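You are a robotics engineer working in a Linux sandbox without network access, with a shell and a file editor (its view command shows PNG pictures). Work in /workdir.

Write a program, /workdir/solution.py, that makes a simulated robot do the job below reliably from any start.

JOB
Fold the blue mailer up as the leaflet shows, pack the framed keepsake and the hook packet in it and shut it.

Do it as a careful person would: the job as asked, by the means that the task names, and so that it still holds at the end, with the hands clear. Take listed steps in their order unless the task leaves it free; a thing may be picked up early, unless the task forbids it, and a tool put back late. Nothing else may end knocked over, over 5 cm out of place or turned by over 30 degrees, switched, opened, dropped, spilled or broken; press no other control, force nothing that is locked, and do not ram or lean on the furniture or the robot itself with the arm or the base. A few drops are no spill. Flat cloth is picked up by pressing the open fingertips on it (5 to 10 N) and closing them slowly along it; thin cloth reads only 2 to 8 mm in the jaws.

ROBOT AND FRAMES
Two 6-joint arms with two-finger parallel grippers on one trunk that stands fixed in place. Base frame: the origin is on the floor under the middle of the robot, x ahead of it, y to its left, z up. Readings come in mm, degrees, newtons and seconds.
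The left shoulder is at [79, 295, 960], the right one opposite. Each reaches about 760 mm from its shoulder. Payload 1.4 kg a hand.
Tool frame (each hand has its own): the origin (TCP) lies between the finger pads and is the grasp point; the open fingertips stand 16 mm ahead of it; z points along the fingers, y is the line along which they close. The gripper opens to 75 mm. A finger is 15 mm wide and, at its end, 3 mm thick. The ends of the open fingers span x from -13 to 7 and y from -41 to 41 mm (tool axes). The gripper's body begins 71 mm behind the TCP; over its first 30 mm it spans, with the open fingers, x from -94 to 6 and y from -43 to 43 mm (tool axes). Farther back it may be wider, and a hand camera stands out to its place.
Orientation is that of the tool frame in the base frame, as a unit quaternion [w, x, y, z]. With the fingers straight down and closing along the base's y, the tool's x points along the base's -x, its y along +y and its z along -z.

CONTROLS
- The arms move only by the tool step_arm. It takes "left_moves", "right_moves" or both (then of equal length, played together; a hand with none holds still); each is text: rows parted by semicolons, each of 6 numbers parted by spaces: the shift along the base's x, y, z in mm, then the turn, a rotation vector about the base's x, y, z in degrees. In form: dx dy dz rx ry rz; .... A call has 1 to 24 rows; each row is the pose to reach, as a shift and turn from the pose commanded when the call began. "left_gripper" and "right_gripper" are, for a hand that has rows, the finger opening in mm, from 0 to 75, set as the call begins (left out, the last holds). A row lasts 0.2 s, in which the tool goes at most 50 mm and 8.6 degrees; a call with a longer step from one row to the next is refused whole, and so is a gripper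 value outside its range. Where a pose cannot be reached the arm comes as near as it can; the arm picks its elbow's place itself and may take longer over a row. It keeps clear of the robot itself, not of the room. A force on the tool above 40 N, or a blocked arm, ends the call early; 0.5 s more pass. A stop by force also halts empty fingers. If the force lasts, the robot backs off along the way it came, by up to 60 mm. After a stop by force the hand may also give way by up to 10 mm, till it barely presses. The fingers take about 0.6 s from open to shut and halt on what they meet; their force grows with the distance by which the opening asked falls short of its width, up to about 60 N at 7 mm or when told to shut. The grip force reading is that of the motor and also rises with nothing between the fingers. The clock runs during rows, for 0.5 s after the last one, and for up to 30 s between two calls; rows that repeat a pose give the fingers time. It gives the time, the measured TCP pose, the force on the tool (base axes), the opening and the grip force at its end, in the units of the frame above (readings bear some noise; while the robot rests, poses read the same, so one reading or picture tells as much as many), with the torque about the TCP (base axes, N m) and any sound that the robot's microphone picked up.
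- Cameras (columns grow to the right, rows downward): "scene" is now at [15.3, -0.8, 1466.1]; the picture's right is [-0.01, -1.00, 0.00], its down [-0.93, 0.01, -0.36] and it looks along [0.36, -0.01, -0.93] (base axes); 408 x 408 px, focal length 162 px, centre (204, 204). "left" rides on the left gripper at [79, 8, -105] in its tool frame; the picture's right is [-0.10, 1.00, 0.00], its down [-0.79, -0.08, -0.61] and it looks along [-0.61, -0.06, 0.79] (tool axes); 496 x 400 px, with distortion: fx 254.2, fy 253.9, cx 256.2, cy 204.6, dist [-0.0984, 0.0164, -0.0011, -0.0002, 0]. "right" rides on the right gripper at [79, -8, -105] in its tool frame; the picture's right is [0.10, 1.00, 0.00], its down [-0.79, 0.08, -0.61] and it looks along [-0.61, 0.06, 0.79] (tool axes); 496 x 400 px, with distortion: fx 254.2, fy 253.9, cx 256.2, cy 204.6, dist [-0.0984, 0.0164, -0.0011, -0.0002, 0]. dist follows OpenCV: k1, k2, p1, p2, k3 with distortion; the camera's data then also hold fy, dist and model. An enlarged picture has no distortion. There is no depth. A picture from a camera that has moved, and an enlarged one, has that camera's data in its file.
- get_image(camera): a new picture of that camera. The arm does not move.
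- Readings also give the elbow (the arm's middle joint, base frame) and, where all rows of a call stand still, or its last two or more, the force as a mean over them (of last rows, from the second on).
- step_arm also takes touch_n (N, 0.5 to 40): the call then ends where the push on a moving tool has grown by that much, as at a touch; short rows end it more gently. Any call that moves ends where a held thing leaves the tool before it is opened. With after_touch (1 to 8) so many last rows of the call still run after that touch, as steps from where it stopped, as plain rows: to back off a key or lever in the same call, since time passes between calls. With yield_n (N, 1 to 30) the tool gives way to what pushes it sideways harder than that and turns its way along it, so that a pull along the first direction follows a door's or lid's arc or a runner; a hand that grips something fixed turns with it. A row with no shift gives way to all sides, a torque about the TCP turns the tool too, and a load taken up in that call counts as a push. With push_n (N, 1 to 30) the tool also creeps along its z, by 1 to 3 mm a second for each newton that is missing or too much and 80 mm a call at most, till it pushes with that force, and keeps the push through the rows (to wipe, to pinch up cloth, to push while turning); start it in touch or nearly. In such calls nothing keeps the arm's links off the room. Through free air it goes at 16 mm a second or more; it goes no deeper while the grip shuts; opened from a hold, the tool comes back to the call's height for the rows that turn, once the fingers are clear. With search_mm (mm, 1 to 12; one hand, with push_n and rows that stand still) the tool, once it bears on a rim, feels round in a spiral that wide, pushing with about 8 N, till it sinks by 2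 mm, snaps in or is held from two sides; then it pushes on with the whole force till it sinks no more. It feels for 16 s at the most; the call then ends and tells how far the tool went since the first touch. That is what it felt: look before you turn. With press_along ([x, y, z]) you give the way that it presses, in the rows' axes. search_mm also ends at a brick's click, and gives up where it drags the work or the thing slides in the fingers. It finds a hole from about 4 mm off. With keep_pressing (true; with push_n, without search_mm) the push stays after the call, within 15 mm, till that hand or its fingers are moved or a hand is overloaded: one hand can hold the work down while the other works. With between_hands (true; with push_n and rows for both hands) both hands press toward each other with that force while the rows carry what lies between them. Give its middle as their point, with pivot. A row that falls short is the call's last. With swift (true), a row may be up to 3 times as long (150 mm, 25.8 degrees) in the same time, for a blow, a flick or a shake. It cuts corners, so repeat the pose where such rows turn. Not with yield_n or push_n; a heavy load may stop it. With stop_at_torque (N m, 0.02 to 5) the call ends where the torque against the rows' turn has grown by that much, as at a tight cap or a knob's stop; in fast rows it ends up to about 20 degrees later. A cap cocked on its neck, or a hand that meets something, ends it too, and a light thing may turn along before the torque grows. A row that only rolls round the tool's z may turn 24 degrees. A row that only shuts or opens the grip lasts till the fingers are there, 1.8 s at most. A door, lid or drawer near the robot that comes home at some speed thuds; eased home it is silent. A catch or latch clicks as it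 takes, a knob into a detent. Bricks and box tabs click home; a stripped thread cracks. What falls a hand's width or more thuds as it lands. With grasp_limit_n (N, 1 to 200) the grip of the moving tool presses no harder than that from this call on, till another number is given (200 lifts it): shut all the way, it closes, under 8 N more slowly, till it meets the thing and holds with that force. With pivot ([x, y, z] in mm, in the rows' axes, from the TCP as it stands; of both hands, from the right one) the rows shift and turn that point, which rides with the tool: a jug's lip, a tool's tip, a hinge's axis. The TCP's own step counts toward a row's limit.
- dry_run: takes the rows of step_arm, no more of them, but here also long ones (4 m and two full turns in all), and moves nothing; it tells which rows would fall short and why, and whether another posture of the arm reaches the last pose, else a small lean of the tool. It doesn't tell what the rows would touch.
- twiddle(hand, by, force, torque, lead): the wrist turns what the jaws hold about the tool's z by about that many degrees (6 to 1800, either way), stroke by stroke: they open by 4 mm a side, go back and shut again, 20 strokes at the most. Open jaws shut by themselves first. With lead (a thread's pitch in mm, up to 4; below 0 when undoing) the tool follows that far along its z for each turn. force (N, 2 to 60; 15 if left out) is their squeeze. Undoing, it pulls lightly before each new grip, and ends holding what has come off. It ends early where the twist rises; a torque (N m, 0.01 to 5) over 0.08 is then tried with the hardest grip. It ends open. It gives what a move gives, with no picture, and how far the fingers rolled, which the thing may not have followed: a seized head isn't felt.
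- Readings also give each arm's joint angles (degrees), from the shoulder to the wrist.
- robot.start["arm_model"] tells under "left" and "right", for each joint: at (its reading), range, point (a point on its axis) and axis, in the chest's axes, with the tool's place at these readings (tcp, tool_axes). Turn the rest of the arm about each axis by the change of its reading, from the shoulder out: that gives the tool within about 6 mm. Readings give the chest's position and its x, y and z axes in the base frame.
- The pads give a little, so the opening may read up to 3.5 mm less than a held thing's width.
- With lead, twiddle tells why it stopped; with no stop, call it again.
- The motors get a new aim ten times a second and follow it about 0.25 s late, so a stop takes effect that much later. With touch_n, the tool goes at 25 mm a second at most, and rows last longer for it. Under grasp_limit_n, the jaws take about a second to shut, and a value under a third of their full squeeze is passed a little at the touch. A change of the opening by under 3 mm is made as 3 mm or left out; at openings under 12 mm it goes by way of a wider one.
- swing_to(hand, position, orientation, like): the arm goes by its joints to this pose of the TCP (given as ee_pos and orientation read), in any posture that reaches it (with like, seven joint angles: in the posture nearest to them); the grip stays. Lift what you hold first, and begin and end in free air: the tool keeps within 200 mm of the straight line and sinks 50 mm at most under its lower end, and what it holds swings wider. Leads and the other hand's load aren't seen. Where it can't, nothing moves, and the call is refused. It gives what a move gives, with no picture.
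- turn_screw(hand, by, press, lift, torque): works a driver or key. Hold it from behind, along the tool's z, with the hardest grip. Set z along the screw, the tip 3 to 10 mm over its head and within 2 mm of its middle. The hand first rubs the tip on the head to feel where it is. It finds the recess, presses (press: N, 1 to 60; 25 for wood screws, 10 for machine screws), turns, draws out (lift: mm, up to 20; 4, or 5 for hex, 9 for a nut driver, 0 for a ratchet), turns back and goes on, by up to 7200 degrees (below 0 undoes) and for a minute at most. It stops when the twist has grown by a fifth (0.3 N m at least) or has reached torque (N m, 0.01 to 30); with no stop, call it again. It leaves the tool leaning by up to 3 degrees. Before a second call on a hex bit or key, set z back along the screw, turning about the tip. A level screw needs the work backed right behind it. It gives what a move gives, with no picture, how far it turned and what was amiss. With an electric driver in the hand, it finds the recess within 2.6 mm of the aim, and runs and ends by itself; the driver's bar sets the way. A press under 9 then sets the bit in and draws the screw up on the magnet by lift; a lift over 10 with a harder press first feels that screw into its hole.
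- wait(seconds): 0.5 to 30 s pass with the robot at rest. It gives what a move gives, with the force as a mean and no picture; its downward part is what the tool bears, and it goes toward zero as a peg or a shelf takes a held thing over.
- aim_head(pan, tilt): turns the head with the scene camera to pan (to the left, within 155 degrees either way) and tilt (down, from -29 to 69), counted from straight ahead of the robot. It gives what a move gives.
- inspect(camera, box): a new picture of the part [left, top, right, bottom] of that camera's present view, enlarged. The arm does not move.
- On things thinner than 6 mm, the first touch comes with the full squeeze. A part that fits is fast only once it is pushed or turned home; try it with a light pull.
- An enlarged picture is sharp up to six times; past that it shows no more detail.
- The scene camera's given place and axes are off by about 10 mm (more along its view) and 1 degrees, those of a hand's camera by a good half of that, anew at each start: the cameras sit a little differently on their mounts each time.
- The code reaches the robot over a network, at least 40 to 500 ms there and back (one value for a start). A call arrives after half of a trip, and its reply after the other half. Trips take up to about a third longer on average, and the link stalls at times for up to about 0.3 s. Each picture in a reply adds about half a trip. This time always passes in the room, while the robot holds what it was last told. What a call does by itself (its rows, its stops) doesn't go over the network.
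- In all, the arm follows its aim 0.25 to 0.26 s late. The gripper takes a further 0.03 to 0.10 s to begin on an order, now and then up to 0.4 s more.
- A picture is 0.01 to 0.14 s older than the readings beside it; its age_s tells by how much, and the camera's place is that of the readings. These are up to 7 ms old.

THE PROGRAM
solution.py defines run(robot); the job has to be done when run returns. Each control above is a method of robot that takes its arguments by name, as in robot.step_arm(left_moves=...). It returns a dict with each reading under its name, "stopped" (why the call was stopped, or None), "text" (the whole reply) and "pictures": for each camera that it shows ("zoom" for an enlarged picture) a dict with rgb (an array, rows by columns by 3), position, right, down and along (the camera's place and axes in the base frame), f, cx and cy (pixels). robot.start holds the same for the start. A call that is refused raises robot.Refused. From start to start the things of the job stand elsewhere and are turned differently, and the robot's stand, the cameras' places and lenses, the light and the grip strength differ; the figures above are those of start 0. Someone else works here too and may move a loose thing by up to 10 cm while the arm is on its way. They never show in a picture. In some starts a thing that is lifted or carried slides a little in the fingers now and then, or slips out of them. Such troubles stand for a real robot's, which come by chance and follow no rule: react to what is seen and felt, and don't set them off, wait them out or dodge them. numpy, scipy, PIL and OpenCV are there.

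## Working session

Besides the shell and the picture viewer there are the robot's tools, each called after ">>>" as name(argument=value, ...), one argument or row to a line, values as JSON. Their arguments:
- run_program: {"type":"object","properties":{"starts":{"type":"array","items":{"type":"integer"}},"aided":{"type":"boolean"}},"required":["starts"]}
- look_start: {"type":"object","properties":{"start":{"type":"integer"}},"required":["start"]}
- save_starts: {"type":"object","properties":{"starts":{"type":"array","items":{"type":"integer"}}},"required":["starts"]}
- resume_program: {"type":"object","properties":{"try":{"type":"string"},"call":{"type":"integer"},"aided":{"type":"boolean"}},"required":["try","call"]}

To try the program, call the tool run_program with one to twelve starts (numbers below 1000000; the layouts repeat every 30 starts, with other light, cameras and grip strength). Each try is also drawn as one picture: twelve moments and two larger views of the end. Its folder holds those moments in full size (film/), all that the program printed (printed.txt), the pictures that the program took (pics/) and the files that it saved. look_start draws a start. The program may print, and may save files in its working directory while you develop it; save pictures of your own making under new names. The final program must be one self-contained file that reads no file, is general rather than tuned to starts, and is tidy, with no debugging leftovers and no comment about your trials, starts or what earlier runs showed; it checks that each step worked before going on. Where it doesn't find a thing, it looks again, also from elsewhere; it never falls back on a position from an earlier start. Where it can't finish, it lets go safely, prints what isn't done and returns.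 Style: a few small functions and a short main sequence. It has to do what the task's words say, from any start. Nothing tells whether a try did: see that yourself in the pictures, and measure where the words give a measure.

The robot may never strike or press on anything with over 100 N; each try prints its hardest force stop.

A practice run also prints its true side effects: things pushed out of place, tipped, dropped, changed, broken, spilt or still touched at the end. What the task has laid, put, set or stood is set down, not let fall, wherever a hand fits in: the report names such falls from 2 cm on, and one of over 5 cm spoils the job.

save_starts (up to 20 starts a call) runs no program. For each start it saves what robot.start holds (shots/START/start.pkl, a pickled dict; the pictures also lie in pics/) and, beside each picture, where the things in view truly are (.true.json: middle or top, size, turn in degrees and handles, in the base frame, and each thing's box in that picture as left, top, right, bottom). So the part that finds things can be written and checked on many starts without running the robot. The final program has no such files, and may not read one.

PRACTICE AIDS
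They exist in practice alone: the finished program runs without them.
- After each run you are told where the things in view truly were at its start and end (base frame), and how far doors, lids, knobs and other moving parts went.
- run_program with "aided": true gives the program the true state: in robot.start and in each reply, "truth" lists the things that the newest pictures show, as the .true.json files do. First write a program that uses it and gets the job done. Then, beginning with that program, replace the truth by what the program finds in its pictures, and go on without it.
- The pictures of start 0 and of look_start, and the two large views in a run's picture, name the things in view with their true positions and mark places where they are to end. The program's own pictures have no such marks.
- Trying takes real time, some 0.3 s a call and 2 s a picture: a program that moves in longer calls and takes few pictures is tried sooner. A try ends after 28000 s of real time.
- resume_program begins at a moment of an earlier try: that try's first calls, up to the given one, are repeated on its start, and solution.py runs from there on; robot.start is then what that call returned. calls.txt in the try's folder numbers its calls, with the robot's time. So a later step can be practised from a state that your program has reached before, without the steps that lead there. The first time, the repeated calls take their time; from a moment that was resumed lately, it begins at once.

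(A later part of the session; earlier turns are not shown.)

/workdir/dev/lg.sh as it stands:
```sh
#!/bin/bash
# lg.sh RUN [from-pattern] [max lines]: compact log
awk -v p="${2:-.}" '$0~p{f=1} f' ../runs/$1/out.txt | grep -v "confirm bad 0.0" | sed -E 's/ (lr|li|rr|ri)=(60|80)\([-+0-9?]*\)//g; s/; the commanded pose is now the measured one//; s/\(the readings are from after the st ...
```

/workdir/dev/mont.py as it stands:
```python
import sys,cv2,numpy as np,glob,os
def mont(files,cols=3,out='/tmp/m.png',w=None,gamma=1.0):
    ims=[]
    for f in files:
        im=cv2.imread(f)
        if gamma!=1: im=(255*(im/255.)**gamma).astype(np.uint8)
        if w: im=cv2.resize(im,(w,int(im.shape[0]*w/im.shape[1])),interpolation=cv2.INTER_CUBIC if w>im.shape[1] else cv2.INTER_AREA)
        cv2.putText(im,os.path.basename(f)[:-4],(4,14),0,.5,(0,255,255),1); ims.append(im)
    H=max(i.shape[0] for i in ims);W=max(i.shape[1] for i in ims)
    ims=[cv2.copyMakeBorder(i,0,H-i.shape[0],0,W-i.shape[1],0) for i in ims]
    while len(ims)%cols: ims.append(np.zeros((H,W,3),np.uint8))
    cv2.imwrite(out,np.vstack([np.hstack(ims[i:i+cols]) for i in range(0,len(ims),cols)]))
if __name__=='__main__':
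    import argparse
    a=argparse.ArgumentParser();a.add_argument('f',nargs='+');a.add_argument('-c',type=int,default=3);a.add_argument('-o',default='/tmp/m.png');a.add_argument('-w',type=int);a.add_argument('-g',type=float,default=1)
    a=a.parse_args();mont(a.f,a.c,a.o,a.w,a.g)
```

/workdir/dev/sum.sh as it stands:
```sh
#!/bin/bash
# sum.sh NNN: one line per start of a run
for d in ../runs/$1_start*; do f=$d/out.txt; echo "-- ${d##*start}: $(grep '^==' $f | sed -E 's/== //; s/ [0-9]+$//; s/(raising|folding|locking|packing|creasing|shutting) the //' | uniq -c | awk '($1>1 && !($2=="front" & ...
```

>>> run_program(
  starts=[204,196,180,181,182,183,185,188,192,195,201,203],
  aided=true,
)

```text
start 204: the program ran to its end; ended at 626 s after 286 calls; force stops 0; side effects: none; picture: runs/054_start204/film.png
truly, at the start (base frame, mm): blue mailer middle [342.0, 151.0, 741.0], turned -90.0 degrees; framed keepsake middle [283.0, -235.0, 754.0], turned 120.0 degrees; blue mailer inside top [346.0, 151.0, 743.0], turned -90.0 degrees; hook packet middle [377.0, -189.0, 754.0], turned 111.0 degrees; blue mailer right inner wall middle [343.0, -50.0, 741.0], turned to 0.0 degrees (shut 90.0, open 0.0); blue mailer front wall middle [250.0, 151.0, 741.0], turned to 0.0 degrees (shut 90.0, open 0.0); goods board middle [323.0, -215.0, 743.0], turned 116.0 degrees; blue mailer right wall top middle [343.0, -17.0, 741.0], turned to 0.0 degrees (shut 90.0, open 0.0); blue mailer right outer wall middle [343.0, 17.0, 741.0], turned to 0.0 degrees (shut 90.0, open 0.0); blue mailer right front ear middle [252.0, 23.0, 741.0], turned to -0.0 degrees (shut 90.0, open 0.0); blue mailer back wall middle [434.0, 152.0, 741.0], turned to -0.0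 degrees (shut 90.0, open 0.0); blue mailer left front ear middle [250.0, 278.0, 741.0], turned to -0.0 degrees (shut 90.0, open 0.0); blue mailer left outer wall middle [340.0, 285.0, 741.0], turned to 0.0 degrees (shut 90.0, open 0.0); blue mailer right back ear middle [433.0, 25.0, 741.0], turned to 0.0 degrees (shut 90.0, open 0.0); blue mailer left wall top middle [340.0, 319.0, 741.0], turned to 0.0 degrees (shut 90.0, open 0.0); blue mailer left back ear middle [431.0, 279.0, 741.0], turned to 0.0 degrees (shut 90.0, open 0.0)
truly, at the end (base frame, mm): blue mailer middle [407.0, 172.0, 742.0], turned -91.0 degrees; framed keepsake middle [283.0, -235.0, 754.0], turned 120.0 degrees; blue mailer inside top [411.0, 172.0, 743.0], turned -91.0 degrees; hook packet middle [377.0, -189.0, 754.0], turned 111.0 degrees; blue mailer left inner wall middle [412.0, 373.0, 742.0], turned to 0.0 degrees (shut 90.0, open 0.0); blue mailer left front ear middle [320.0, 301.0, 742.0], turned to 0.1 degrees (shut 90.0, open 0.0); blue mailer left wall top middle [411.0, 340.0, 742.0], turned to 0.1 degrees (shut 90.0, open 0.0); blue mailer left outer wall middle [410.0, 306.0, 742.0], turned to 0.1 degrees (shut 90.0, open 0.0); goods board middle [323.0, -215.0, 743.0], turned 116.0 degrees; blue mailer left back ear middle [501.0, 297.0, 742.0], turned to 0.0 degrees (shut 90.0, open 0.0); blue mailer front wall middle [316.0, 174.0, 742.0], turned to 0.2 degrees (shut 90.0, open 0.0); blue mailer left lid wing middle [593.0, 282.0, 742.0], turned to 0.0 degrees (shut 90.0, open 0.0)
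truly, parts that move: blue mailer right inner wall turns from 90 (shut) to 0 (open) degrees: 0 at the start, 0 to 0 on the way, 0 at the end; blue mailer front wall turns from 90 (shut) to 0 (open) degrees: 0 at the start, 0 to 14 on the way, 0.2 at the end; blue mailer right wall top turns from 90 (shut) to 0 (open) degrees: 0 at the start, 0 to 0.2 on the way, 0.2 at the end; blue mailer right outer wall turns from 90 (shut) to 0 (open) degrees: 0 at the start, 0 to 0.2 on the way, 0.2 at the end; blue mailer right front ear turns from 90 (shut) to 0 (open) degrees: -0 at the start, -0 to 0.1 on the way, 0.1 at the end; blue mailer back wall turns from 90 (shut) to 0 (open) degrees: -0 at the start, -0.1 to -0 on the way, -0 at the end; blue mailer left front ear turns from 90 (shut) to 0 (open) degrees: -0 at the start, -0 to 0.1 on the way, 0.1 at the end; blue mailer left outer wall turns from 90 (shut) to 0 (open) degrees: 0 at the start, 0 to 0.1 on the way, 0.1 at the end

start 196: the program ran to its end; ended at 1463 s after 614 calls; force stops 0; side effects: none; picture: runs/054_start196/film.png
truly, at the start (base frame, mm): blue mailer middle [424.0, 219.0, 741.0], turned -85.0 degrees; framed keepsake middle [601.0, -134.0, 754.0], turned 19.0 degrees; blue mailer inside top [428.0, 220.0, 743.0], turned -85.0 degrees; hook packet middle [629.0, -235.0, 754.0], turned 10.0 degrees; blue mailer front wall middle [333.0, 212.0, 741.0], turned to 0.0 degrees (shut 90.0, open 0.0); blue mailer right front ear middle [344.0, 85.0, 741.0], turned to -0.0 degrees (shut 90.0, open 0.0); blue mailer right outer wall middle [435.0, 86.0, 741.0], turned to 0.0 degrees (shut 90.0, open 0.0); blue mailer right wall top middle [437.0, 52.0, 741.0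], turned to 0.0 degrees (shut 90.0, open 0.0); blue mailer left front ear middle [324.0, 339.0, 741.0], turned to -0.0 degrees (shut 90.0, open 0.0); blue mailer back wall middle [516.0, 227.0, 741.0], turned to -0.0 degrees (shut 90.0, open 0.0); blue mailer right inner wall middle [440.0, 19.0, 741.0], turned to 0.0 degrees (shut 90.0, open 0.0); blue mailer left outer wall middle [413.0, 353.0, 741.0], turned to 0.0 degrees (shut 90.0, open 0.0); blue mailer right back ear middle [525.0, 100.0, 741.0], turned to 0.0 degrees (shut 90.0, open 0.0); blue mailer left wall top middle [411.0, 387.0, 741.0], turned to 0.0 degrees (shut 90.0, open 0.0); blue mailer left back ear middle [504.0, 354.0, 741.0], turned to 0.0 degrees (shut 90.0, open 0.0); blue mailer left inner wall middle [408.0, 420.0, 741.0], turned to 0.0 degrees (shut 90.0, open 0.0)
truly, at the end (base frame, mm): blue mailer middle [403.0, 57.0, 741.0], turned -91.0 degrees; blue mailer left wall top middle [404.0, 157.0, 803.0], turned to 80.4 degrees (shut 90.0, open 0.0); blue mailer left outer wall middle [404.0, 161.0, 772.0], turned to 89.6 degrees (shut 90.0, open 0.0); blue mailer left inner wall middle [404.0, 154.0, 774.0], turned to 98.9 degrees (shut 90.0, open 0.0); blue mailer left lid wing middle [405.0, 147.0, 778.0], turned to 95.5 degrees (shut 90.0, open 0.0)
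truly, parts that move: blue mailer front wall turns from 90 (shut) to 0 (open) degrees: 0 at the start, 0 to 145.8 on the way, 89.4 at the end; blue mailer right front ear turns from 90 (shut) to 0 (open) degrees: -0 at the start, -26.4 to 143.9 on the way, 89.5 at the end; blue mailer right outer wall turns from 90 (shut) to 0 (open) degrees: 0 at the start, 0 to 90.5 on the way, 89.6 at the end; blue mailer right wall top turns from 90 (shut) to 0 (open) degrees: 0 at the start, 0 to 98.3 on the way, 81.7 at the end; blue mailer left front ear turns from 90 (shut) to 0 (open) degrees: -0 at the start, -26.4 to 147.2 on the way, 89.5 at the end; blue mailer back wall turns from 90 (shut) to 0 (open) degrees: -0 at the start, -0 to 143.8 on the way, 90.7 at the end; blue mailer right inner wall turns from 90 (shut) to 0 (open) degrees: 0 at the start, 0 to 110.3 on the way, 97.5 at the end; blue mailer left outer wall turns from 90 (shut) to 0 (open) degrees: 0 at the start, 0 to 90.4 on the way, 89.6 at the end

start 180: the program ran to its end; ended at 1352 s after 610 calls; force stops 0; side effects: none; picture: runs/054_start180/film.png
truly, at the start (base frame, mm): blue mailer middle [340.0, 251.0, 741.0], turned -85.0 degrees; framed keepsake middle [439.0, -239.0, 754.0], turned 145.0 degrees; blue mailer inside top [344.0, 252.0, 743.0], turned -85.0 degrees; hook packet middle [505.0, -158.0, 754.0], turned 136.0 degrees; blue mailer front wall middle [249.0, 244.0, 741.0], turned to 0.0 degrees (shut 90.0, open 0.0); blue mailer back wall middle [432.0, 259.0, 741.0], turned to -0.0 degrees (shut 90.0, open 0.0); blue mailer right outer wall middle [351.0, 118.0, 741.0], turned to 0.0 degrees (shut 90.0, open 0.0); blue mailer right front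 ear middle [260.0, 117.0, 741.0], turned to -0.0 degrees (shut 90.0, open 0.0); blue mailer left outer wall middle [329.0, 385.0, 741.0], turned to 0.0 degrees (shut 90.0, open 0.0); blue mailer left front ear middle [240.0, 371.0, 741.0], turned to -0.0 degrees (shut 90.0, open 0.0); blue mailer right wall top middle [354.0, 84.0, 741.0], turned to 0.0 degrees (shut 90.0, open 0.0); blue mailer right back ear middle [441.0, 131.0, 741.0], turned to 0.0 degrees (shut 90.0, open 0.0); blue mailer left wall top middle [327.0, 419.0, 741.0], turned to 0.0 degrees (shut 90.0, open 0.0); blue mailer left back ear middle [420.0, 385.0, 741.0], turned to 0.0 degrees (shut 90.0, open 0.0); blue mailer right inner wall middle [356.0, 51.0, 741.0], turned to 0.0 degrees (shut 90.0, open 0.0); blue mailer left inner wall middle [324.0, 452.0, 741.0], turned to 0.0 degrees (shut 90.0, open 0.0)
truly, at the end (base frame, mm): blue mailer left wall top middle [397.0, 176.0, 803.0], turned to 80.7 degrees (shut 90.0, open 0.0); blue mailer left outer wall middle [397.0, 179.0, 772.0], turned to 89.6 degrees (shut 90.0, open 0.0); goods board middle [467.0, -204.0, 743.0], turned 141.0 degrees; blue mailer left inner wall middle [397.0, 172.0, 774.0], turned to 98.5 degrees (shut 90.0, open 0.0); blue mailer left lid wing middle [398.0, 166.0, 778.0], turned to 94.5 degrees (shut 90.0, open 0.0)
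truly, parts that move: blue mailer front wall turns from 90 (shut) to 0 (open) degrees: 0 at the start, 0 to 147 on the way, 89.4 at the end; blue mailer back wall turns from 90 (shut) to 0 (open) degrees: -0 at the start, -0.2 to 143.9 on the way, 90.7 at the end; blue mailer right outer wall turns from 90 (shut) to 0 (open) degrees: 0 at the start, 0 to 90.4 on the way, 89.6 at the end; blue mailer right front ear turns from 90 (shut) to 0 (open) degrees: -0 at the start, -27.9 to 145.4 on the way, 89.5 at the end; blue mailer left outer wall turns from 90 (shut) to 0 (open) degrees: 0 at the start, 0 to 90.4 on the way, 89.6 at the end; blue mailer left front ear turns from 90 (shut) to 0 (open) degrees: -0 at the start, -27.9 to 147.1 on the way, 89.5 at the end; blue mailer right wall top turns from 90 (shut) to 0 (open) degrees: 0 at the start, 0 to 98.7 on the way, 80.3 at the end; blue mailer right back ear turns from 90 (shut) to 0 (open) degrees: 0 at the start, -17.4 to 147.3 on the way, 89.6 at the end

start 181: the program ran to its end; ended at 1368 s after 569 calls; force stops 1, the hardest at 40 N; side effects: none; picture: runs/054_start181/film.png
truly, at the start (base frame, mm): blue mailer middle [388.0, 97.0, 741.0], turned -56.0 degrees; framed keepsake middle [455.0, -242.0, 754.0], turned 16.0 degrees; blue mailer inside top [391.0, 99.0, 743.0], turned -56.0 degrees; hook packet middle [477.0, -344.0, 754.0], turned 7.0 degrees; blue mailer front wall middle [311.0, 46.0, 741.0], turned to 0.0 degrees (shut 90.0, open 0.0); blue mailer left front ear middle [242.0, 153.0, 741.0], turned to -0.0 degrees (shut 90.0, open 0.0); blue mailer left outer wall middle [314.0, 209.0, 741.0], turned to 0.0 degrees (shut 90.0, open 0.0); blue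 mailer left wall top middle [295.0, 237.0, 741.0], turned to 0.0 degrees (shut 90.0, open 0.0); blue mailer right front ear middle [383.0, -59.0, 741.0], turned to -0.0 degrees (shut 90.0, open 0.0); blue mailer left inner wall middle [276.0, 265.0, 741.0], turned to 0.0 degrees (shut 90.0, open 0.0); blue mailer back wall middle [465.0, 148.0, 741.0], turned to -0.0 degrees (shut 90.0, open 0.0); blue mailer left back ear middle [393.0, 253.0, 741.0], turned to 0.0 degrees (shut 90.0, open 0.0); blue mailer right outer wall middle [462.0, -14.0, 741.0], turned to 0.0 degrees (shut 90.0, open 0.0); blue mailer right wall top middle [481.0, -43.0, 741.0], turned to 0.0 degrees (shut 90.0, open 0.0); blue mailer right back ear middle [534.0, 41.0, 741.0], turned to 0.0 degrees (shut 90.0, open 0.0); blue mailer right inner wall middle [499.0, -70.0, 741.0], turned to 0.0 degrees (shut 90.0, open 0.0)
truly, at the end (base frame, mm): goods board middle [464.0, -286.0, 743.0], turned 12.0 degrees; blue mailer left wall top middle [399.0, 152.0, 803.0], turned to 81.1 degrees (shut 90.0, open 0.0); blue mailer left outer wall middle [399.0, 156.0, 772.0], turned to 89.6 degrees (shut 90.0, open 0.0); blue mailer left inner wall middle [399.0, 148.0, 774.0], turned to 98.2 degrees (shut 90.0, open 0.0); blue mailer left lid wing middle [399.0, 143.0, 778.0], turned to 93.2 degrees (shut 90.0, open 0.0)
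truly, parts that move: blue mailer front wall turns from 90 (shut) to 0 (open) degrees: 0 at the start, 0 to 145.9 on the way, 89.4 at the end; blue mailer left front ear turns from 90 (shut) to 0 (open) degrees: -0 at the start, -26.4 to 147.7 on the way, 89.5 at the end; blue mailer left outer wall turns from 90 (shut) to 0 (open) degrees: 0 at the start, 0 to 90.4 on the way, 89.6 at the end; blue mailer left wall top turns from 90 (shut) to 0 (open) degrees: 0 at the start, 0 to 99.3 on the way, 81.1 at the end; blue mailer right front ear turns from 90 (shut) to 0 (open) degrees: -0 at the start, -26.4 to 146.6 on the way, 89.5 at the end; blue mailer left inner wall turns from 90 (shut) to 0 (open) degrees: 0 at the start, 0 to 107.5 on the way, 98.2 at the end; blue mailer back wall turns from 90 (shut) to 0 (open) degrees: -0 at the start, -0.1 to 144.6 on the way, 90.7 at the end; blue mailer left back ear turns from 90 (shut) to 0 (open) degrees: 0 at the start, -19.7 to 146 on the way, 89.6 at the end

start 182: the program ran to its end; ended at 1337 s after 611 calls; force stops 0; side effects: none; picture: runs/054_start182/film.png
truly, at the start (base frame, mm): blue mailer middle [449.0, 174.0, 741.0], turned -86.0 degrees; framed keepsake middle [644.0, -199.0, 754.0], turned -60.0 degrees; blue mailer inside top [453.0, 174.0, 743.0], turned -86.0 degrees; hook packet middle [550.0, -244.0, 754.0], turned -69.0 degrees; blue mailer left front ear middle [350.0, 295.0, 741.0], turned to -0.0 degrees (shut 90.0, open 0.0); blue mailer left inner wall middle [436.0, 374.0, 741.0], turned to 0.0 degrees (shut 90.0, open 0.0); blue mailer left wall top middle [438.0, 341.0, 741.0], turned to 0.0 degrees (shut 90.0, open 0.0); blue mailer left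 outer wall middle [440.0, 307.0, 741.0], turned to 0.0 degrees (shut 90.0, open 0.0); blue mailer left back ear middle [531.0, 307.0, 741.0], turned to 0.0 degrees (shut 90.0, open 0.0); blue mailer front wall middle [357.0, 168.0, 741.0], turned to 0.0 degrees (shut 90.0, open 0.0)
truly, at the end (base frame, mm): blue mailer left wall top middle [390.0, 161.0, 803.0], turned to 80.3 degrees (shut 90.0, open 0.0); blue mailer left outer wall middle [390.0, 164.0, 772.0], turned to 89.6 degrees (shut 90.0, open 0.0); blue mailer left inner wall middle [390.0, 157.0, 774.0], turned to 98.9 degrees (shut 90.0, open 0.0); blue mailer left lid wing middle [391.0, 152.0, 778.0], turned to 90.5 degrees (shut 90.0, open 0.0)
truly, parts that move: blue mailer left front ear turns from 90 (shut) to 0 (open) degrees: -0 at the start, -27.9 to 147 on the way, 89.5 at the end; blue mailer left inner wall turns from 90 (shut) to 0 (open) degrees: 0 at the start, 0 to 109.2 on the way, 98.9 at the end; blue mailer left wall top turns from 90 (shut) to 0 (open) degrees: 0 at the start, 0 to 99.5 on the way, 80.3 at the end; blue mailer left outer wall turns from 90 (shut) to 0 (open) degrees: 0 at the start, 0 to 90.4 on the way, 89.6 at the end; blue mailer left back ear turns from 90 (shut) to 0 (open) degrees: 0 at the start, -19.1 to 149 on the way, 89.6 at the end; blue mailer front wall turns from 90 (shut) to 0 (open) degrees: 0 at the start, 0 to 146.7 on the way, 89.4 at the end; blue mailer back wall turns from 90 (shut) to 0 (open) degrees: -0 at the start, -0.3 to 144.4 on the way, 90.7 at the end; blue mailer left lid wing turns from 90 (shut) to 0 (open) degrees: 0 at the start, 0 to 151.8 on the way, 90.5 at the end

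start 183: the program ran to its end; ended at 1549 s after 582 calls; force stops 1, the hardest at 40 N; side effects: none; picture: runs/054_start183/film.png
truly, at the start (base frame, mm): blue mailer middle [344.0, 115.0, 741.0], turned -63.0 degrees; framed keepsake middle [397.0, -208.0, 754.0], turned 77.0 degrees; blue mailer inside top [348.0, 117.0, 743.0], turned -63.0 degrees; hook packet middle [497.0, -240.0, 754.0], turned 68.0 degrees; blue mailer front wall middle [263.0, 73.0, 741.0], turned to 0.0 degrees (shut 90.0, open 0.0); blue mailer left outer wall middle [283.0, 235.0, 741.0], turned to 0.0 degrees (shut 90.0, open 0.0); blue mailer left front ear middle [206.0, 187.0, 741.0], turned to -0.0 degrees (shut 90.0, open 0.0); blue mailer back wall middle [426.0, 157.0, 741.0], turned to -0.0 degrees (shut 90.0, open 0.0); blue mailer left wall top middle [268.0, 265.0, 741.0], turned to 0.0 degrees (shut 90.0, open 0.0); blue mailer right front ear middle [322.0, -39.0, 741.0], turned to -0.0 degrees (shut 90.0, open 0.0); blue mailer right outer wall middle [406.0, -4.0, 741.0], turned to 0.0 degrees (shut 90.0, open 0.0); blue mailer left back ear middle [367.0, 270.0, 741.0], turned to 0.0 degrees (shut 90.0, open 0.0); blue mailer left inner wall middle [253.0, 294.0, 741.0], turned to 0.0 degrees (shut 90.0, open 0.0); blue mailer right wall top middle [421.0, -34.0, 741.0], turned to 0.0 degrees (shut 90.0, open 0.0); blue mailer right back ear middle [483.0, 43.0, 741.0], turned to 0.0 degrees (shut 90.0, open 0.0); blue mailer lid middle [507.0, 199.0, 741.0], turned to -0.0 degrees (shut 90.0, open 0.0)
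truly, at the end (base frame, mm): goods board middle [440.0, -222.0, 743.0], turned 73.0 degrees; blue mailer left wall top middle [385.0, 172.0, 803.0], turned to 80.3 degrees (shut 90.0, open 0.0); blue mailer left outer wall middle [385.0, 175.0, 772.0], turned to 89.6 degrees (shut 90.0, open 0.0); blue mailer left inner wall middle [386.0, 168.0, 774.0], turned to 98.9 degrees (shut 90.0, open 0.0); blue mailer left lid wing middle [387.0, 162.0, 778.0], turned to 94.1 degrees (shut 90.0, open 0.0)
truly, parts that move: blue mailer front wall turns from 90 (shut) to 0 (open) degrees: 0 at the start, 0 to 146.9 on the way, 89.4 at the end; blue mailer left outer wall turns from 90 (shut) to 0 (open) degrees: 0 at the start, 0 to 90.4 on the way, 89.6 at the end; blue mailer left front ear turns from 90 (shut) to 0 (open) degrees: -0 at the start, -27.9 to 147.1 on the way, 89.5 at the end; blue mailer back wall turns from 90 (shut) to 0 (open) degrees: -0 at the start, -0.1 to 144.2 on the way, 90.7 at the end; blue mailer left wall top turns from 90 (shut) to 0 (open) degrees: 0 at the start, 0 to 99.4 on the way, 80.3 at the end; blue mailer right front ear turns from 90 (shut) to 0 (open) degrees: -0 at the start, -27.9 to 145.5 on the way, 89.5 at the end; blue mailer right outer wall turns from 90 (shut) to 0 (open) degrees: 0 at the start, 0 to 90.4 on the way, 89.6 at the end; blue mailer left back ear turns from 90 (shut) to 0 (open) degrees: 0 at the start, -7.7 to 147.8 on the way, 89.6 at the end

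start 185: the program ran to its end; ended at 1371 s after 602 calls; force stops 0; side effects: none; picture: runs/054_start185/film.png
truly, at the start (base frame, mm): blue mailer middle [458.0, 234.0, 741.0], turned -93.0 degrees; framed keepsake middle [639.0, -153.0, 754.0], turned -101.0 degrees; blue mailer inside top [462.0, 234.0, 743.0], turned -93.0 degrees; hook packet middle [537.0, -126.0, 754.0], turned -110.0 degrees; blue mailer front wall middle [367.0, 239.0, 741.0], turned to 0.0 degrees (shut 90.0, open 0.0); blue mailer right front ear middle [361.0, 112.0, 741.0], turned to -0.0 degrees (shut 90.0, open 0.0); blue mailer left front ear middle [375.0, 366.0, 741.0], turned to -0.0 degrees (shut 90.0, open 0.0); blue mailer right outer wall middle [451.0, 100.0, 741.0], turned to 0.0 degrees (shut 90.0, open 0.0); blue mailer right wall top middle [449.0, 66.0, 741.0], turned to 0.0 degrees (shut 90.0, open 0.0); blue mailer left outer wall middle [466.0, 368.0, 741.0], turned to 0.0 degrees (shut 90.0, open 0.0); blue mailer back wall middle [551.0, 229.0, 741.0], turned to -0.0 degrees (shut 90.0, open 0.0); blue mailer right inner wall middle [447.0, 33.0, 741.0], turned to 0.0 degrees (shut 90.0, open 0.0); blue mailer left wall top middle [468.0, 402.0, 741.0], turned to 0.0 degrees (shut 90.0, open 0.0); blue mailer right back ear middle [542.0, 102.0, 741.0], turned to 0.0 degrees (shut 90.0, open 0.0); blue mailer left inner wall middle [470.0, 435.0, 741.0], turned to 0.0 degrees (shut 90.0, open 0.0); blue mailer left back ear middle [556.0, 356.0, 741.0], turned to 0.0 degrees (shut 90.0, open 0.0)
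truly, at the end (base frame, mm): blue mailer middle [406.0, 69.0, 741.0], turned -90.0 degrees; blue mailer left wall top middle [406.0, 169.0, 803.0], turned to 80.4 degrees (shut 90.0, open 0.0); blue mailer left outer wall middle [406.0, 172.0, 772.0], turned to 89.6 degrees (shut 90.0, open 0.0); blue mailer left inner wall middle [406.0, 165.0, 774.0], turned to 98.8 degrees (shut 90.0, open 0.0); blue mailer left lid wing middle [407.0, 158.0, 778.0], turned to 96.1 degrees (shut 90.0, open 0.0)
truly, parts that move: blue mailer front wall turns from 90 (shut) to 0 (open) degrees: 0 at the start, 0 to 146.2 on the way, 89.4 at the end; blue mailer right front ear turns from 90 (shut) to 0 (open) degrees: -0 at the start, -27.5 to 144 on the way, 89.5 at the end; blue mailer left front ear turns from 90 (shut) to 0 (open) degrees: -0 at the start, -27.5 to 148.2 on the way, 89.5 at the end; blue mailer right outer wall turns from 90 (shut) to 0 (open) degrees: 0 at the start, 0 to 90.5 on the way, 89.6 at the end; blue mailer right wall top turns from 90 (shut) to 0 (open) degrees: 0 at the start, 0 to 98.8 on the way, 81 at the end; blue mailer left outer wall turns from 90 (shut) to 0 (open) degrees: 0 at the start, 0 to 90.4 on the way, 89.6 at the end; blue mailer back wall turns from 90 (shut) to 0 (open) degrees: -0 at the start, -0.1 to 143.8 on the way, 90.7 at the end; blue mailer right inner wall turns from 90 (shut) to 0 (open) degrees: 0 at the start, 0 to 110.4 on the way, 98.3 at the end

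start 188: the program ran to its end; ended at 1622 s after 665 calls; force stops 0; side effects: none; picture: runs/054_start188/film.png
truly, at the start (base frame, mm): blue mailer middle [484.0, 198.0, 741.0], turned -81.0 degrees; framed keepsake middle [496.0, -135.0, 754.0], turned 94.0 degrees; blue mailer inside top [488.0, 199.0, 743.0], turned -81.0 degrees; hook packet middle [601.0, -134.0, 754.0], turned 85.0 degrees; blue mailer front wall middle [393.0, 183.0, 741.0], turned to 0.0 degrees (shut 90.0, open 0.0); blue mailer right front ear middle [415.0, 57.0, 741.0], turned to -0.0 degrees (shut 90.0, open 0.0); blue mailer left front ear middle [374.0, 309.0, 741.0], turned to -0.0 degrees (shut 90.0, open 0.0); blue mailer right outer wall middle [506.0, 66.0, 741.0], turned to 0.0 degrees (shut 90.0, open 0.0); blue mailer left outer wall middle [462.0, 330.0, 741.0], turned to 0.0 degrees (shut 90.0, open 0.0); blue mailer right wall top middle [511.0, 32.0, 741.0], turned to 0.0 degrees (shut 90.0, open 0.0); blue mailer left wall top middle [457.0, 364.0, 741.0], turned to 0.0 degrees (shut 90.0, open 0.0); blue mailer right inner wall middle [517.0, -1.0, 741.0], turned to 0.0 degrees (shut 90.0, open 0.0); blue mailer back wall middle [575.0, 213.0, 741.0], turned to -0.0 degrees (shut 90.0, open 0.0); blue mailer left inner wall middle [451.0, 396.0, 741.0], turned to 0.0 degrees (shut 90.0, open 0.0); blue mailer right back ear middle [594.0, 87.0, 741.0], turned to 0.0 degrees (shut 90.0, open 0.0); blue mailer left back ear middle [553.0, 338.0, 741.0], turned to 0.0 degrees (shut 90.0, open 0.0)
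truly, at the end (base frame, mm): blue mailer middle [451.0, 176.0, 741.0], turned -80.0 degrees; blue mailer left wall top middle [433.0, 275.0, 803.0], turned to 81.1 degrees (shut 90.0, open 0.0); blue mailer left outer wall middle [432.0, 278.0, 772.0], turned to 89.6 degrees (shut 90.0, open 0.0); blue mailer left inner wall middle [433.0, 271.0, 774.0], turned to 98.2 degrees (shut 90.0, open 0.0); blue mailer left lid wing middle [435.0, 265.0, 778.0], turned to 94.1 degrees (shut 90.0, open 0.0); blue mailer front wall middle [390.0, 165.0, 772.0], turned to 89.4 degrees (shut 90.0, open 0.0); blue mailer tuck flap middle [393.0, 166.0, 771.0], turned to 88.3 degrees (shut 90.0, open 0.0); blue mailer lid middle [452.0, 177.0, 800.0], turned to 91.3 degrees (shut 90.0, open 0.0); blue mailer back wall middle [511.0, 188.0, 772.0], turned to 90.7 degrees (shut 90.0, open 0.0)
truly, parts that move: blue mailer front wall turns from 90 (shut) to 0 (open) degrees: 0 at the start, 0 to 139.3 on the way, 89.4 at the end; blue mailer right front ear turns from 90 (shut) to 0 (open) degrees: -0 at the start, -9.4 to 145.5 on the way, 89.5 at the end; blue mailer left front ear turns from 90 (shut) to 0 (open) degrees: -0 at the start, -9.4 to 149.1 on the way, 89.5 at the end; blue mailer right outer wall turns from 90 (shut) to 0 (open) degrees: 0 at the start, 0 to 90.5 on the way, 89.6 at the end; blue mailer left outer wall turns from 90 (shut) to 0 (open) degrees: 0 at the start, 0 to 90.4 on the way, 89.6 at the end; blue mailer right wall top turns from 90 (shut) to 0 (open) degrees: 0 at the start, 0 to 98 on the way, 83.3 at the end; blue mailer left wall top turns from 90 (shut) to 0 (open) degrees: 0 at the start, 0 to 99.4 on the way, 81.1 at the end; blue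 mailer right inner wall turns from 90 (shut) to 0 (open) degrees: 0 at the start, 0 to 110.7 on the way, 95.9 at the end

start 192: the program ran to its end; ended at 1618 s after 665 calls; force stops 3, the hardest at 55 N; side effects: none; picture: runs/054_start192/film.png
truly, at the start (base frame, mm): blue mailer middle [490.0, 264.0, 741.0], turned -101.0 degrees; framed keepsake middle [572.0, -207.0, 754.0], turned -129.0 degrees; blue mailer inside top [494.0, 263.0, 743.0], turned -101.0 degrees; hook packet middle [496.0, -135.0, 754.0], turned -138.0 degrees; blue mailer left front ear middle [424.0, 405.0, 741.0], turned to -0.0 degrees (shut 90.0, open 0.0); blue mailer front wall middle [400.0, 280.0, 741.0], turned to 0.0 degrees (shut 90.0, open 0.0); blue mailer left wall top middle [521.0, 429.0, 741.0], turned to 0.0 degrees (shut 90.0, open 0.0); blue mailer left inner wall middle [527.0, 461.0, 741.0], turned to 0.0 degrees (shut 90.0, open 0.0); blue mailer left outer wall middle [514.0, 395.0, 741.0], turned to 0.0 degrees (shut 90.0, open 0.0); goods board middle [540.0, -176.0, 743.0], turned -133.0 degrees; blue mailer right front ear middle [377.0, 155.0, 741.0], turned to -0.0 degrees (shut 90.0, open 0.0)
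truly, at the end (base frame, mm): blue mailer middle [444.0, 72.0, 741.0], turned -91.0 degrees; blue mailer left wall top middle [446.0, 172.0, 803.0], turned to 80.6 degrees (shut 90.0, open 0.0); blue mailer left outer wall middle [446.0, 175.0, 772.0], turned to 89.6 degrees (shut 90.0, open 0.0); blue mailer left inner wall middle [446.0, 168.0, 774.0], turned to 98.7 degrees (shut 90.0, open 0.0); blue mailer left lid wing middle [446.0, 163.0, 778.0], turned to 92.4 degrees (shut 90.0, open 0.0)
truly, parts that move: blue mailer left front ear turns from 90 (shut) to 0 (open) degrees: -0 at the start, -27 to 149.7 on the way, 89.5 at the end; blue mailer front wall turns from 90 (shut) to 0 (open) degrees: 0 at the start, 0 to 146.1 on the way, 89.4 at the end; blue mailer left wall top turns from 90 (shut) to 0 (open) degrees: 0 at the start, 0 to 99.5 on the way, 80.6 at the end; blue mailer left inner wall turns from 90 (shut) to 0 (open) degrees: 0 at the start, 0 to 108 on the way, 98.7 at the end; blue mailer left outer wall turns from 90 (shut) to 0 (open) degrees: 0 at the start, 0 to 90.4 on the way, 89.6 at the end; blue mailer right front ear turns from 90 (shut) to 0 (open) degrees: -0 at the start, -27 to 141.9 on the way, 89.5 at the end; blue mailer left back ear turns from 90 (shut) to 0 (open) degrees: 0 at the start, -6.2 to 142.9 on the way, 89.6 at the end; blue mailer back wall turns from 90 (shut) to 0 (open) degrees: -0 at the start, -1 to 143.7 on the way, 90.7 at the end

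start 195: the program ran to its end; ended at 1395 s after 592 calls; force stops 0; side effects: none; picture: runs/054_start195/film.png
truly, at the start (base frame, mm): blue mailer middle [454.0, 266.0, 741.0], turned -107.0 degrees; framed keepsake middle [494.0, -202.0, 754.0], turned 147.0 degrees; blue mailer inside top [458.0, 265.0, 743.0], turned -107.0 degrees; hook packet middle [558.0, -119.0, 754.0], turned 138.0 degrees; blue mailer left front ear middle [406.0, 415.0, 741.0], turned to -0.0 degrees (shut 90.0, open 0.0); blue mailer front wall middle [367.0, 294.0, 741.0], turned to 0.0 degrees (shut 90.0, open 0.0); blue mailer left wall top middle [505.0, 427.0, 741.0], turned to 0.0 degrees (shut 90.0, open 0.0); blue mailer left inner wall middle [515.0, 458.0, 741.0], turned to 0.0 degrees (shut 90.0, open 0.0); blue mailer left outer wall middle [495.0, 394.0, 741.0], turned to 0.0 degrees (shut 90.0, open 0.0); goods board middle [521.0, -166.0, 743.0], turned 143.0 degrees; blue mailer right front ear middle [330.0, 172.0, 741.0], turned to -0.0 degrees (shut 90.0, open 0.0)
truly, at the end (base frame, mm): blue mailer left wall top middle [385.0, 177.0, 803.0], turned to 80.5 degrees (shut 90.0, open 0.0); blue mailer left outer wall middle [385.0, 180.0, 772.0], turned to 89.6 degrees (shut 90.0, open 0.0); blue mailer left inner wall middle [386.0, 173.0, 774.0], turned to 98.8 degrees (shut 90.0, open 0.0); blue mailer left lid wing middle [387.0, 166.0, 778.0], turned to 95.7 degrees (shut 90.0, open 0.0)
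truly, parts that move: blue mailer left front ear turns from 90 (shut) to 0 (open) degrees: -0 at the start, -42.5 to 149.8 on the way, 89.5 at the end; blue mailer front wall turns from 90 (shut) to 0 (open) degrees: 0 at the start, 0 to 150.6 on the way, 89.4 at the end; blue mailer left wall top turns from 90 (shut) to 0 (open) degrees: 0 at the start, 0 to 99.1 on the way, 80.5 at the end; blue mailer left inner wall turns from 90 (shut) to 0 (open) degrees: 0 at the start, 0 to 108 on the way, 98.8 at the end; blue mailer left outer wall turns from 90 (shut) to 0 (open) degrees: 0 at the start, 0 to 90.4 on the way, 89.6 at the end; blue mailer right front ear turns from 90 (shut) to 0 (open) degrees: -0 at the start, -42.5 to 144.6 on the way, 89.5 at the end; blue mailer left back ear turns from 90 (shut) to 0 (open) degrees: 0 at the start, -7.4 to 151.7 on the way, 89.6 at the end; blue mailer back wall turns from 90 (shut) to 0 (open) degrees: -0 at the start, -0 to 144 on the way, 90.7 at the end

start 201: the program ran to its end; ended at 1496 s after 591 calls; force stops 0; side effects: none; picture: runs/054_start201/film.png
truly, at the start (base frame, mm): blue mailer middle [328.0, 28.0, 741.0], turned -108.0 degrees; framed keepsake middle [469.0, -239.0, 754.0], turned 10.0 degrees; blue mailer inside top [332.0, 27.0, 743.0], turned -108.0 degrees; hook packet middle [480.0, -344.0, 754.0], turned 1.0 degrees; blue mailer front wall middle [241.0, 57.0, 741.0], turned to 0.0 degrees (shut 90.0, open 0.0); goods board middle [474.0, -284.0, 743.0], turned 6.0 degrees; blue mailer right front ear middle [202.0, -65.0, 741.0], turned to -0.0 degrees (shut 90.0, open 0.0); blue mailer right outer wall middle [287.0, -99.0, 741.0], turned to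 0.0 degrees (shut 90.0, open 0.0); blue mailer back wall middle [416.0, -1.0, 741.0], turned to -0.0 degrees (shut 90.0, open 0.0); blue mailer right wall top middle [276.0, -131.0, 741.0], turned to 0.0 degrees (shut 90.0, open 0.0); blue mailer left front ear middle [282.0, 177.0, 741.0], turned to -0.0 degrees (shut 90.0, open 0.0); blue mailer left outer wall middle [370.0, 155.0, 741.0], turned to 0.0 degrees (shut 90.0, open 0.0); blue mailer right back ear middle [375.0, -121.0, 741.0], turned to 0.0 degrees (shut 90.0, open 0.0); blue mailer right inner wall middle [266.0, -163.0, 741.0], turned to 0.0 degrees (shut 90.0, open 0.0); blue mailer right lid wing middle [467.0, -138.0, 741.0], turned to 0.0 degrees (shut 90.0, open 0.0); blue mailer left wall top middle [381.0, 188.0, 741.0], turned to 0.0 degrees (shut 90.0, open 0.0)
truly, at the end (base frame, mm): blue mailer middle [406.0, 58.0, 741.0], turned -89.0 degrees; goods board middle [474.0, -284.0, 743.0], turned 6.0 degrees; blue mailer left wall top middle [404.0, 158.0, 803.0], turned to 80.4 degrees (shut 90.0, open 0.0); blue mailer left outer wall middle [404.0, 161.0, 772.0], turned to 89.6 degrees (shut 90.0, open 0.0); blue mailer left inner wall middle [404.0, 154.0, 774.0], turned to 98.8 degrees (shut 90.0, open 0.0); blue mailer left lid wing middle [405.0, 148.0, 778.0], turned to 95.4 degrees (shut 90.0, open 0.0)
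truly, parts that move: blue mailer front wall turns from 90 (shut) to 0 (open) degrees: 0 at the start, 0 to 146.7 on the way, 89.4 at the end; blue mailer right front ear turns from 90 (shut) to 0 (open) degrees: -0 at the start, -27.9 to 141.1 on the way, 89.5 at the end; blue mailer right outer wall turns from 90 (shut) to 0 (open) degrees: 0 at the start, 0 to 90.4 on the way, 89.6 at the end; blue mailer back wall turns from 90 (shut) to 0 (open) degrees: -0 at the start, -1.2 to 144 on the way, 90.7 at the end; blue mailer right wall top turns from 90 (shut) to 0 (open) degrees: 0 at the start, 0 to 98.6 on the way, 81.8 at the end; blue mailer left front ear turns from 90 (shut) to 0 (open) degrees: -0 at the start, -27.9 to 148.1 on the way, 89.5 at the end; blue mailer left outer wall turns from 90 (shut) to 0 (open) degrees: 0 at the start, 0 to 90.4 on the way, 89.6 at the end; blue mailer right back ear turns from 90 (shut) to 0 (open) degrees: 0 at the start, -18.1 to 150.7 on the way, 89.6 at the end

start 203: the program ran to its end; ended at 341 s after 162 calls; force stops 0; side effects: none; picture: runs/054_start203/film.png
truly, at the start (base frame, mm): blue mailer middle [456.0, 99.0, 741.0], turned -90.0 degrees; framed keepsake middle [574.0, -291.0, 754.0], turned -35.0 degrees; blue mailer inside top [460.0, 99.0, 743.0], turned -90.0 degrees; hook packet middle [509.0, -373.0, 754.0], turned -44.0 degrees; blue mailer front wall middle [365.0, 98.0, 741.0], turned to 0.0 degrees (shut 90.0, open 0.0); blue mailer left front ear middle [365.0, 226.0, 741.0], turned to 0.0 degrees (shut 90.0, open 0.0); blue mailer right front ear middle [366.0, -29.0, 741.0], turned to 0.0 degrees (shut 90.0, open 0.0); blue mailer left outer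 wall middle [455.0, 233.0, 741.0], turned to 0.0 degrees (shut 90.0, open 0.0); blue mailer right outer wall middle [457.0, -35.0, 741.0], turned to 0.0 degrees (shut 90.0, open 0.0); blue mailer left wall top middle [455.0, 267.0, 741.0], turned to 0.0 degrees (shut 90.0, open 0.0); blue mailer right wall top middle [457.0, -69.0, 741.0], turned to 0.0 degrees (shut 90.0, open 0.0); blue mailer back wall middle [549.0, 100.0, 741.0], turned to -0.0 degrees (shut 90.0, open 0.0); blue mailer left inner wall middle [455.0, 300.0, 741.0], turned to 0.0 degrees (shut 90.0, open 0.0); blue mailer right inner wall middle [458.0, -102.0, 741.0], turned to 0.0 degrees (shut 90.0, open 0.0); blue mailer right back ear middle [548.0, -28.0, 741.0], turned to 0.0 degrees (shut 90.0, open 0.0); blue mailer lid middle [639.0, 100.0, 741.0], turned to -0.0 degrees (shut 90.0, open 0.0)
truly, at the end (base frame, mm): blue mailer middle [439.0, 123.0, 788.0], turned -47.0 degrees; framed keepsake middle [574.0, -291.0, 754.0], turned -35.0 degrees; blue mailer inside top [442.0, 126.0, 786.0], turned -47.0 degrees; hook packet middle [509.0, -373.0, 754.0], turned -44.0 degrees; goods board middle [546.0, -326.0, 743.0], turned -39.0 degrees; blue mailer left inner wall middle [303.0, 272.0, 789.0], turned to 0.8 degrees (shut 90.0, open 0.0); blue mailer left wall top middle [325.0, 247.0, 788.0], turned to 0.8 degrees (shut 90.0, open 0.0); blue mailer left front ear middle [335.0, 201.0, 857.0], turned to -7.4 degrees (shut 90.0, open 0.0); blue mailer left outer wall middle [348.0, 222.0, 788.0], turned to 0.6 degrees (shut 90.0, open 0.0); blue mailer left back ear middle [404.0, 264.0, 742.0], turned to -0.2 degrees (shut 90.0, open 0.0); blue mailer left lid wing middle [480.0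, 318.0, 742.0], turned to 0.8 degrees (shut 90.0, open 0.0); blue mailer front wall middle [424.0, 110.0, 856.0], turned to 84.9 degrees (shut 90.0, open 0.0); blue mailer lid middle [558.0, 234.0, 742.0], turned to -0.4 degrees (shut 90.0, open 0.0); blue mailer back wall middle [491.0, 172.0, 742.0], turned to 48.4 degrees (shut 90.0, open 0.0); blue mailer tuck flap middle [621.0, 293.0, 742.0], turned to 0.0 degrees (shut 90.0, open 0.0)
truly, parts that move: blue mailer front wall turns from 90 (shut) to 0 (open) degrees: 0 at the start, 0 to 145.2 on the way, 84.9 at the end; blue mailer left front ear turns from 90 (shut) to 0 (open) degrees: 0 at the start, -24.6 to 0 on the way, -7.4 at the end; blue mailer right front ear turns from 90 (shut) to 0 (open) degrees: 0 at the start, -24.6 to 0 on the way, -7.6 at the end; blue mailer left outer wall turns from 90 (shut) to 0 (open) degrees: 0 at the start, 0 to 5.4 on the way, 0.6 at the end; blue mailer right outer wall turns from 90 (shut) to 0 (open) degrees: 0 at the start, -3.8 to 1.2 on the way, 1.2 at the end; blue mailer left wall top turns from 90 (shut) to 0 (open) degrees: 0 at the start, 0 to 2.5 on the way, 0.8 at the end; blue mailer right wall top turns from 90 (shut) to 0 (open) degrees: 0 at the start, 0 to 0.8 on the way, 0.8 at the end; blue mailer back wall turns from 90 (shut) to 0 (open) degrees: -0 at the start, -0 to 104.6 on the way, 48.4 at the end
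```

```bash
cd /workdir/dev; ./sum.sh 054; ./lg.sh 054_start204 . 30 150;  ./lg.sh 054_start203 'back wall' 30 220; python3 mont.py ../runs/054_start204/film/0[0-9]*.png -c 5 -w 320
```

```text
-- 180:    L=92
-- 181:  3 front wall;    L=92
-- 182:    L=93
-- 183:  3 front wall;    L=92
-- 185:  3 front wall;    L=92
-- 188:  4 front wall; 2 lid;  left hand was held up;  L=92
-- 192:  3 front wall;    L=89
-- 195:    L=92
-- 196:    L=93
-- 201:    L=93
-- 203:  The job is not done; it failed at: keeping sight of the mailer; 
-- 204:  7 front wall;  The job is not done; it failed at: raising the front wall; 
calibration share 0.90 64 [334. 156. 2.1] [-2.1 -1.1 0.6 2.2 -1.8 1.1] [1. -1.3 0.8 -1.5 -1.3 -3.9]
position [334. 156. 2.1] -> [388. 188. 0.] edge 195
#76 look bad 0.004 at [389 189 -1] moved [1.3 0.9 -1.3] err [-0.9 0.5 -0.4] | 
calibration share 0.90 139 [389.7 187.3 -1.5] [-1.9 -1.7 0. 3. -1.8 1.8] [0.8 -1.1 0.5 -1.6 -1.4 -3.8]
== raising the front wall 140
#159 look bad 0.005 at [390 188 -2] moved [0.6 0.2 -0.1] err [-0.4 1.2 -0.1] | F=0(+0)
#159 look bad 0.005 at [390 187 -2] moved [0.6 0.2 -0.1] err [-0.4 1.1 -0.1] | F=0(+0)
#159 look bad 0.005 at [390 188 -2] moved [0.6 0.2 -0.1] err [-0.4 1.2 -0.1] | F=0(+0)
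== raising the front wall 159
#177 look bad 0.005 at [390 188 -2] moved [-0.1 0.1 -0.] err [0.5 0.3 -0.1] | F=0(+0)
#177 look bad 0.005 at [390 188 -2] moved [-0.2 0.2 -0.1] err [0.5 0.4 -0.1] | F=0(+0)
#177 look bad 0.005 at [390 188 -2] moved [-0.1 0.2 -0.1] err [0.5 0.3 -0.1] | F=0(+0)
== raising the front wall 177
#196 look bad 0.004 at [389 188 -2] moved [-0.7 0. 0.1] err [-0.2 0.3 -0.] | F=0(+0)
#196 look bad 0.004 at [389 188 -2] moved [-0.8 -0. 0.1] err [-0.3 0.3 -0.] | F=0(+0)
== raising the front wall 196
#215 look bad 0.005 at [391 188 -2] moved [1.8 0.7 -0.3] err [0.5 0.9 -0.4] | F=0(+0)
#215 look bad 0.005 at [391 188 -2] moved [1.8 0.7 -0.4] err [0.5 0.9 -0.4] | F=0(+0)
#215 look bad 0.005 at [391 188 -2] moved [1.8 0.7 -0.4] err [0.5 0.9 -0.4] | F=0(+0)
== raising the front wall 215
#234 look bad 0.009 at [402 187 -3] moved [11.2 -1. -1.] err [-0.4 0.4 -0.4] | F=0(+0)
#234 look bad 0.009 at [402 187 -3] moved [11.3 -0.9 -1.] err [-0.3 0.5 -0.4] | F=0(+0)
#234 look bad 0.009 at [402 187 -3] moved [11.3 -0.9 -1.] err [-0.3 0.5 -0.4] | F=0(+0)
== raising the front wall 234
#254 look bad 0.009 at [409 186 -3] moved [6.7 -0.4 -0.4] err [0.2 0.6 0.2] | F=0(+0)
#254 look bad 0.009 at [409 186 -3] moved [6.7 -0.5 -0.4] err [0.2 0.5 0.3] | F=0(+0)
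#254 look bad 0.009 at [409 186 -3] moved [6.7 -0.4 -0.4] err [0.2 0.5 0.2] | F=0(+0)
position [409. 186.1 -3.2] -> [388. 176. 0.] edge 195
#265 look bad 0.002 at [391 178 0] moved [2.6 2. -0.4] err [0. 0.8 0.1] | 
== raising the front wall 265
== raising the back wall 122
#128 pinch 2.5 | F=86 lfe=-10 rfe=-10 | l [-64.3 40.4 41.5] e[0. 0.9 -0.3] F[-5 1 0] o2
#137 pinch 1.9 | d(0 8 -8) tilt 13 z 35 B=2 lo=5 lr=2 li=2? rbe=17 | r [79.2 -122.4 67.8] e[1.2 -1.3 -1.7] F[-4 -1 2] o2
 STOP 146 stopped in row 14 (right hand): the arm was blocked
 STOP 149 stopped in row 24 (right hand): the arm was blocked
#152 held | d(34 11 44) tilt 28 z 57 B=98 rfe=-8 ro=-2 rw=-4 | r [135.6 -30.6 132.] e[-1.2 1.8 9.2] F[5 0 2] o2
 NOTE 153 right hand out of reach, approached as far as the arm can: row 1 (row 1: joint 3 at its end (1 is at the shoulder); short by 18.0 mm and 7.0 degrees)
 NOTE 156 right hand out of reach, approached as far as the arm can: row 1 (row 1: joint 3 at its end (1 is at the shoulder); short by 5.0 mm and 2.0 degrees)
 STOP 158 stopped in row 24 (right hand): the arm was blocked
#161 look bad 0.463 at [440 151 -1] moved [11. 55.9 -0.6] err [26.9 11.6 -44.4] | F=65(-19) B=97(+49) L=4(+4) lfe=-20(-13) lbe=-4(-4) rfe=44(+52?) rbe=68(+58?)
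#161 look bad 0.442 at [453 152 1] moved [24.5 57.4 1.] err [37.7 3.3 -42.8] | F=67(-17) B=109(+60) L=-9(-8) lfe=-20(-12) lbe=-4(-4) rfe=27(+35?) rbe=53(+43?)
#162 look bad 0.234 at [463 172 47] moved [34.2 77.7 47.5] err [58.8 11.3 3.8] | F=67(-18) B=96(+47) L=5(+6) lfe=12(+19) lbe=63(+63) rfe=2(+10?) rbe=-16(-26?)
#162 look bad 0.219 at [481 173 42] moved [52.1 78.9 42.3] err [72.6 -0.2 -1.5] | F=62(-23) B=83(+34) L=28(+28) lfe=1(+9) lbe=-20(-20) rfe=7(+15?) rbe=63(+53?)
The job is not done; it failed at: keeping sight of the mailer
real 511 s
```

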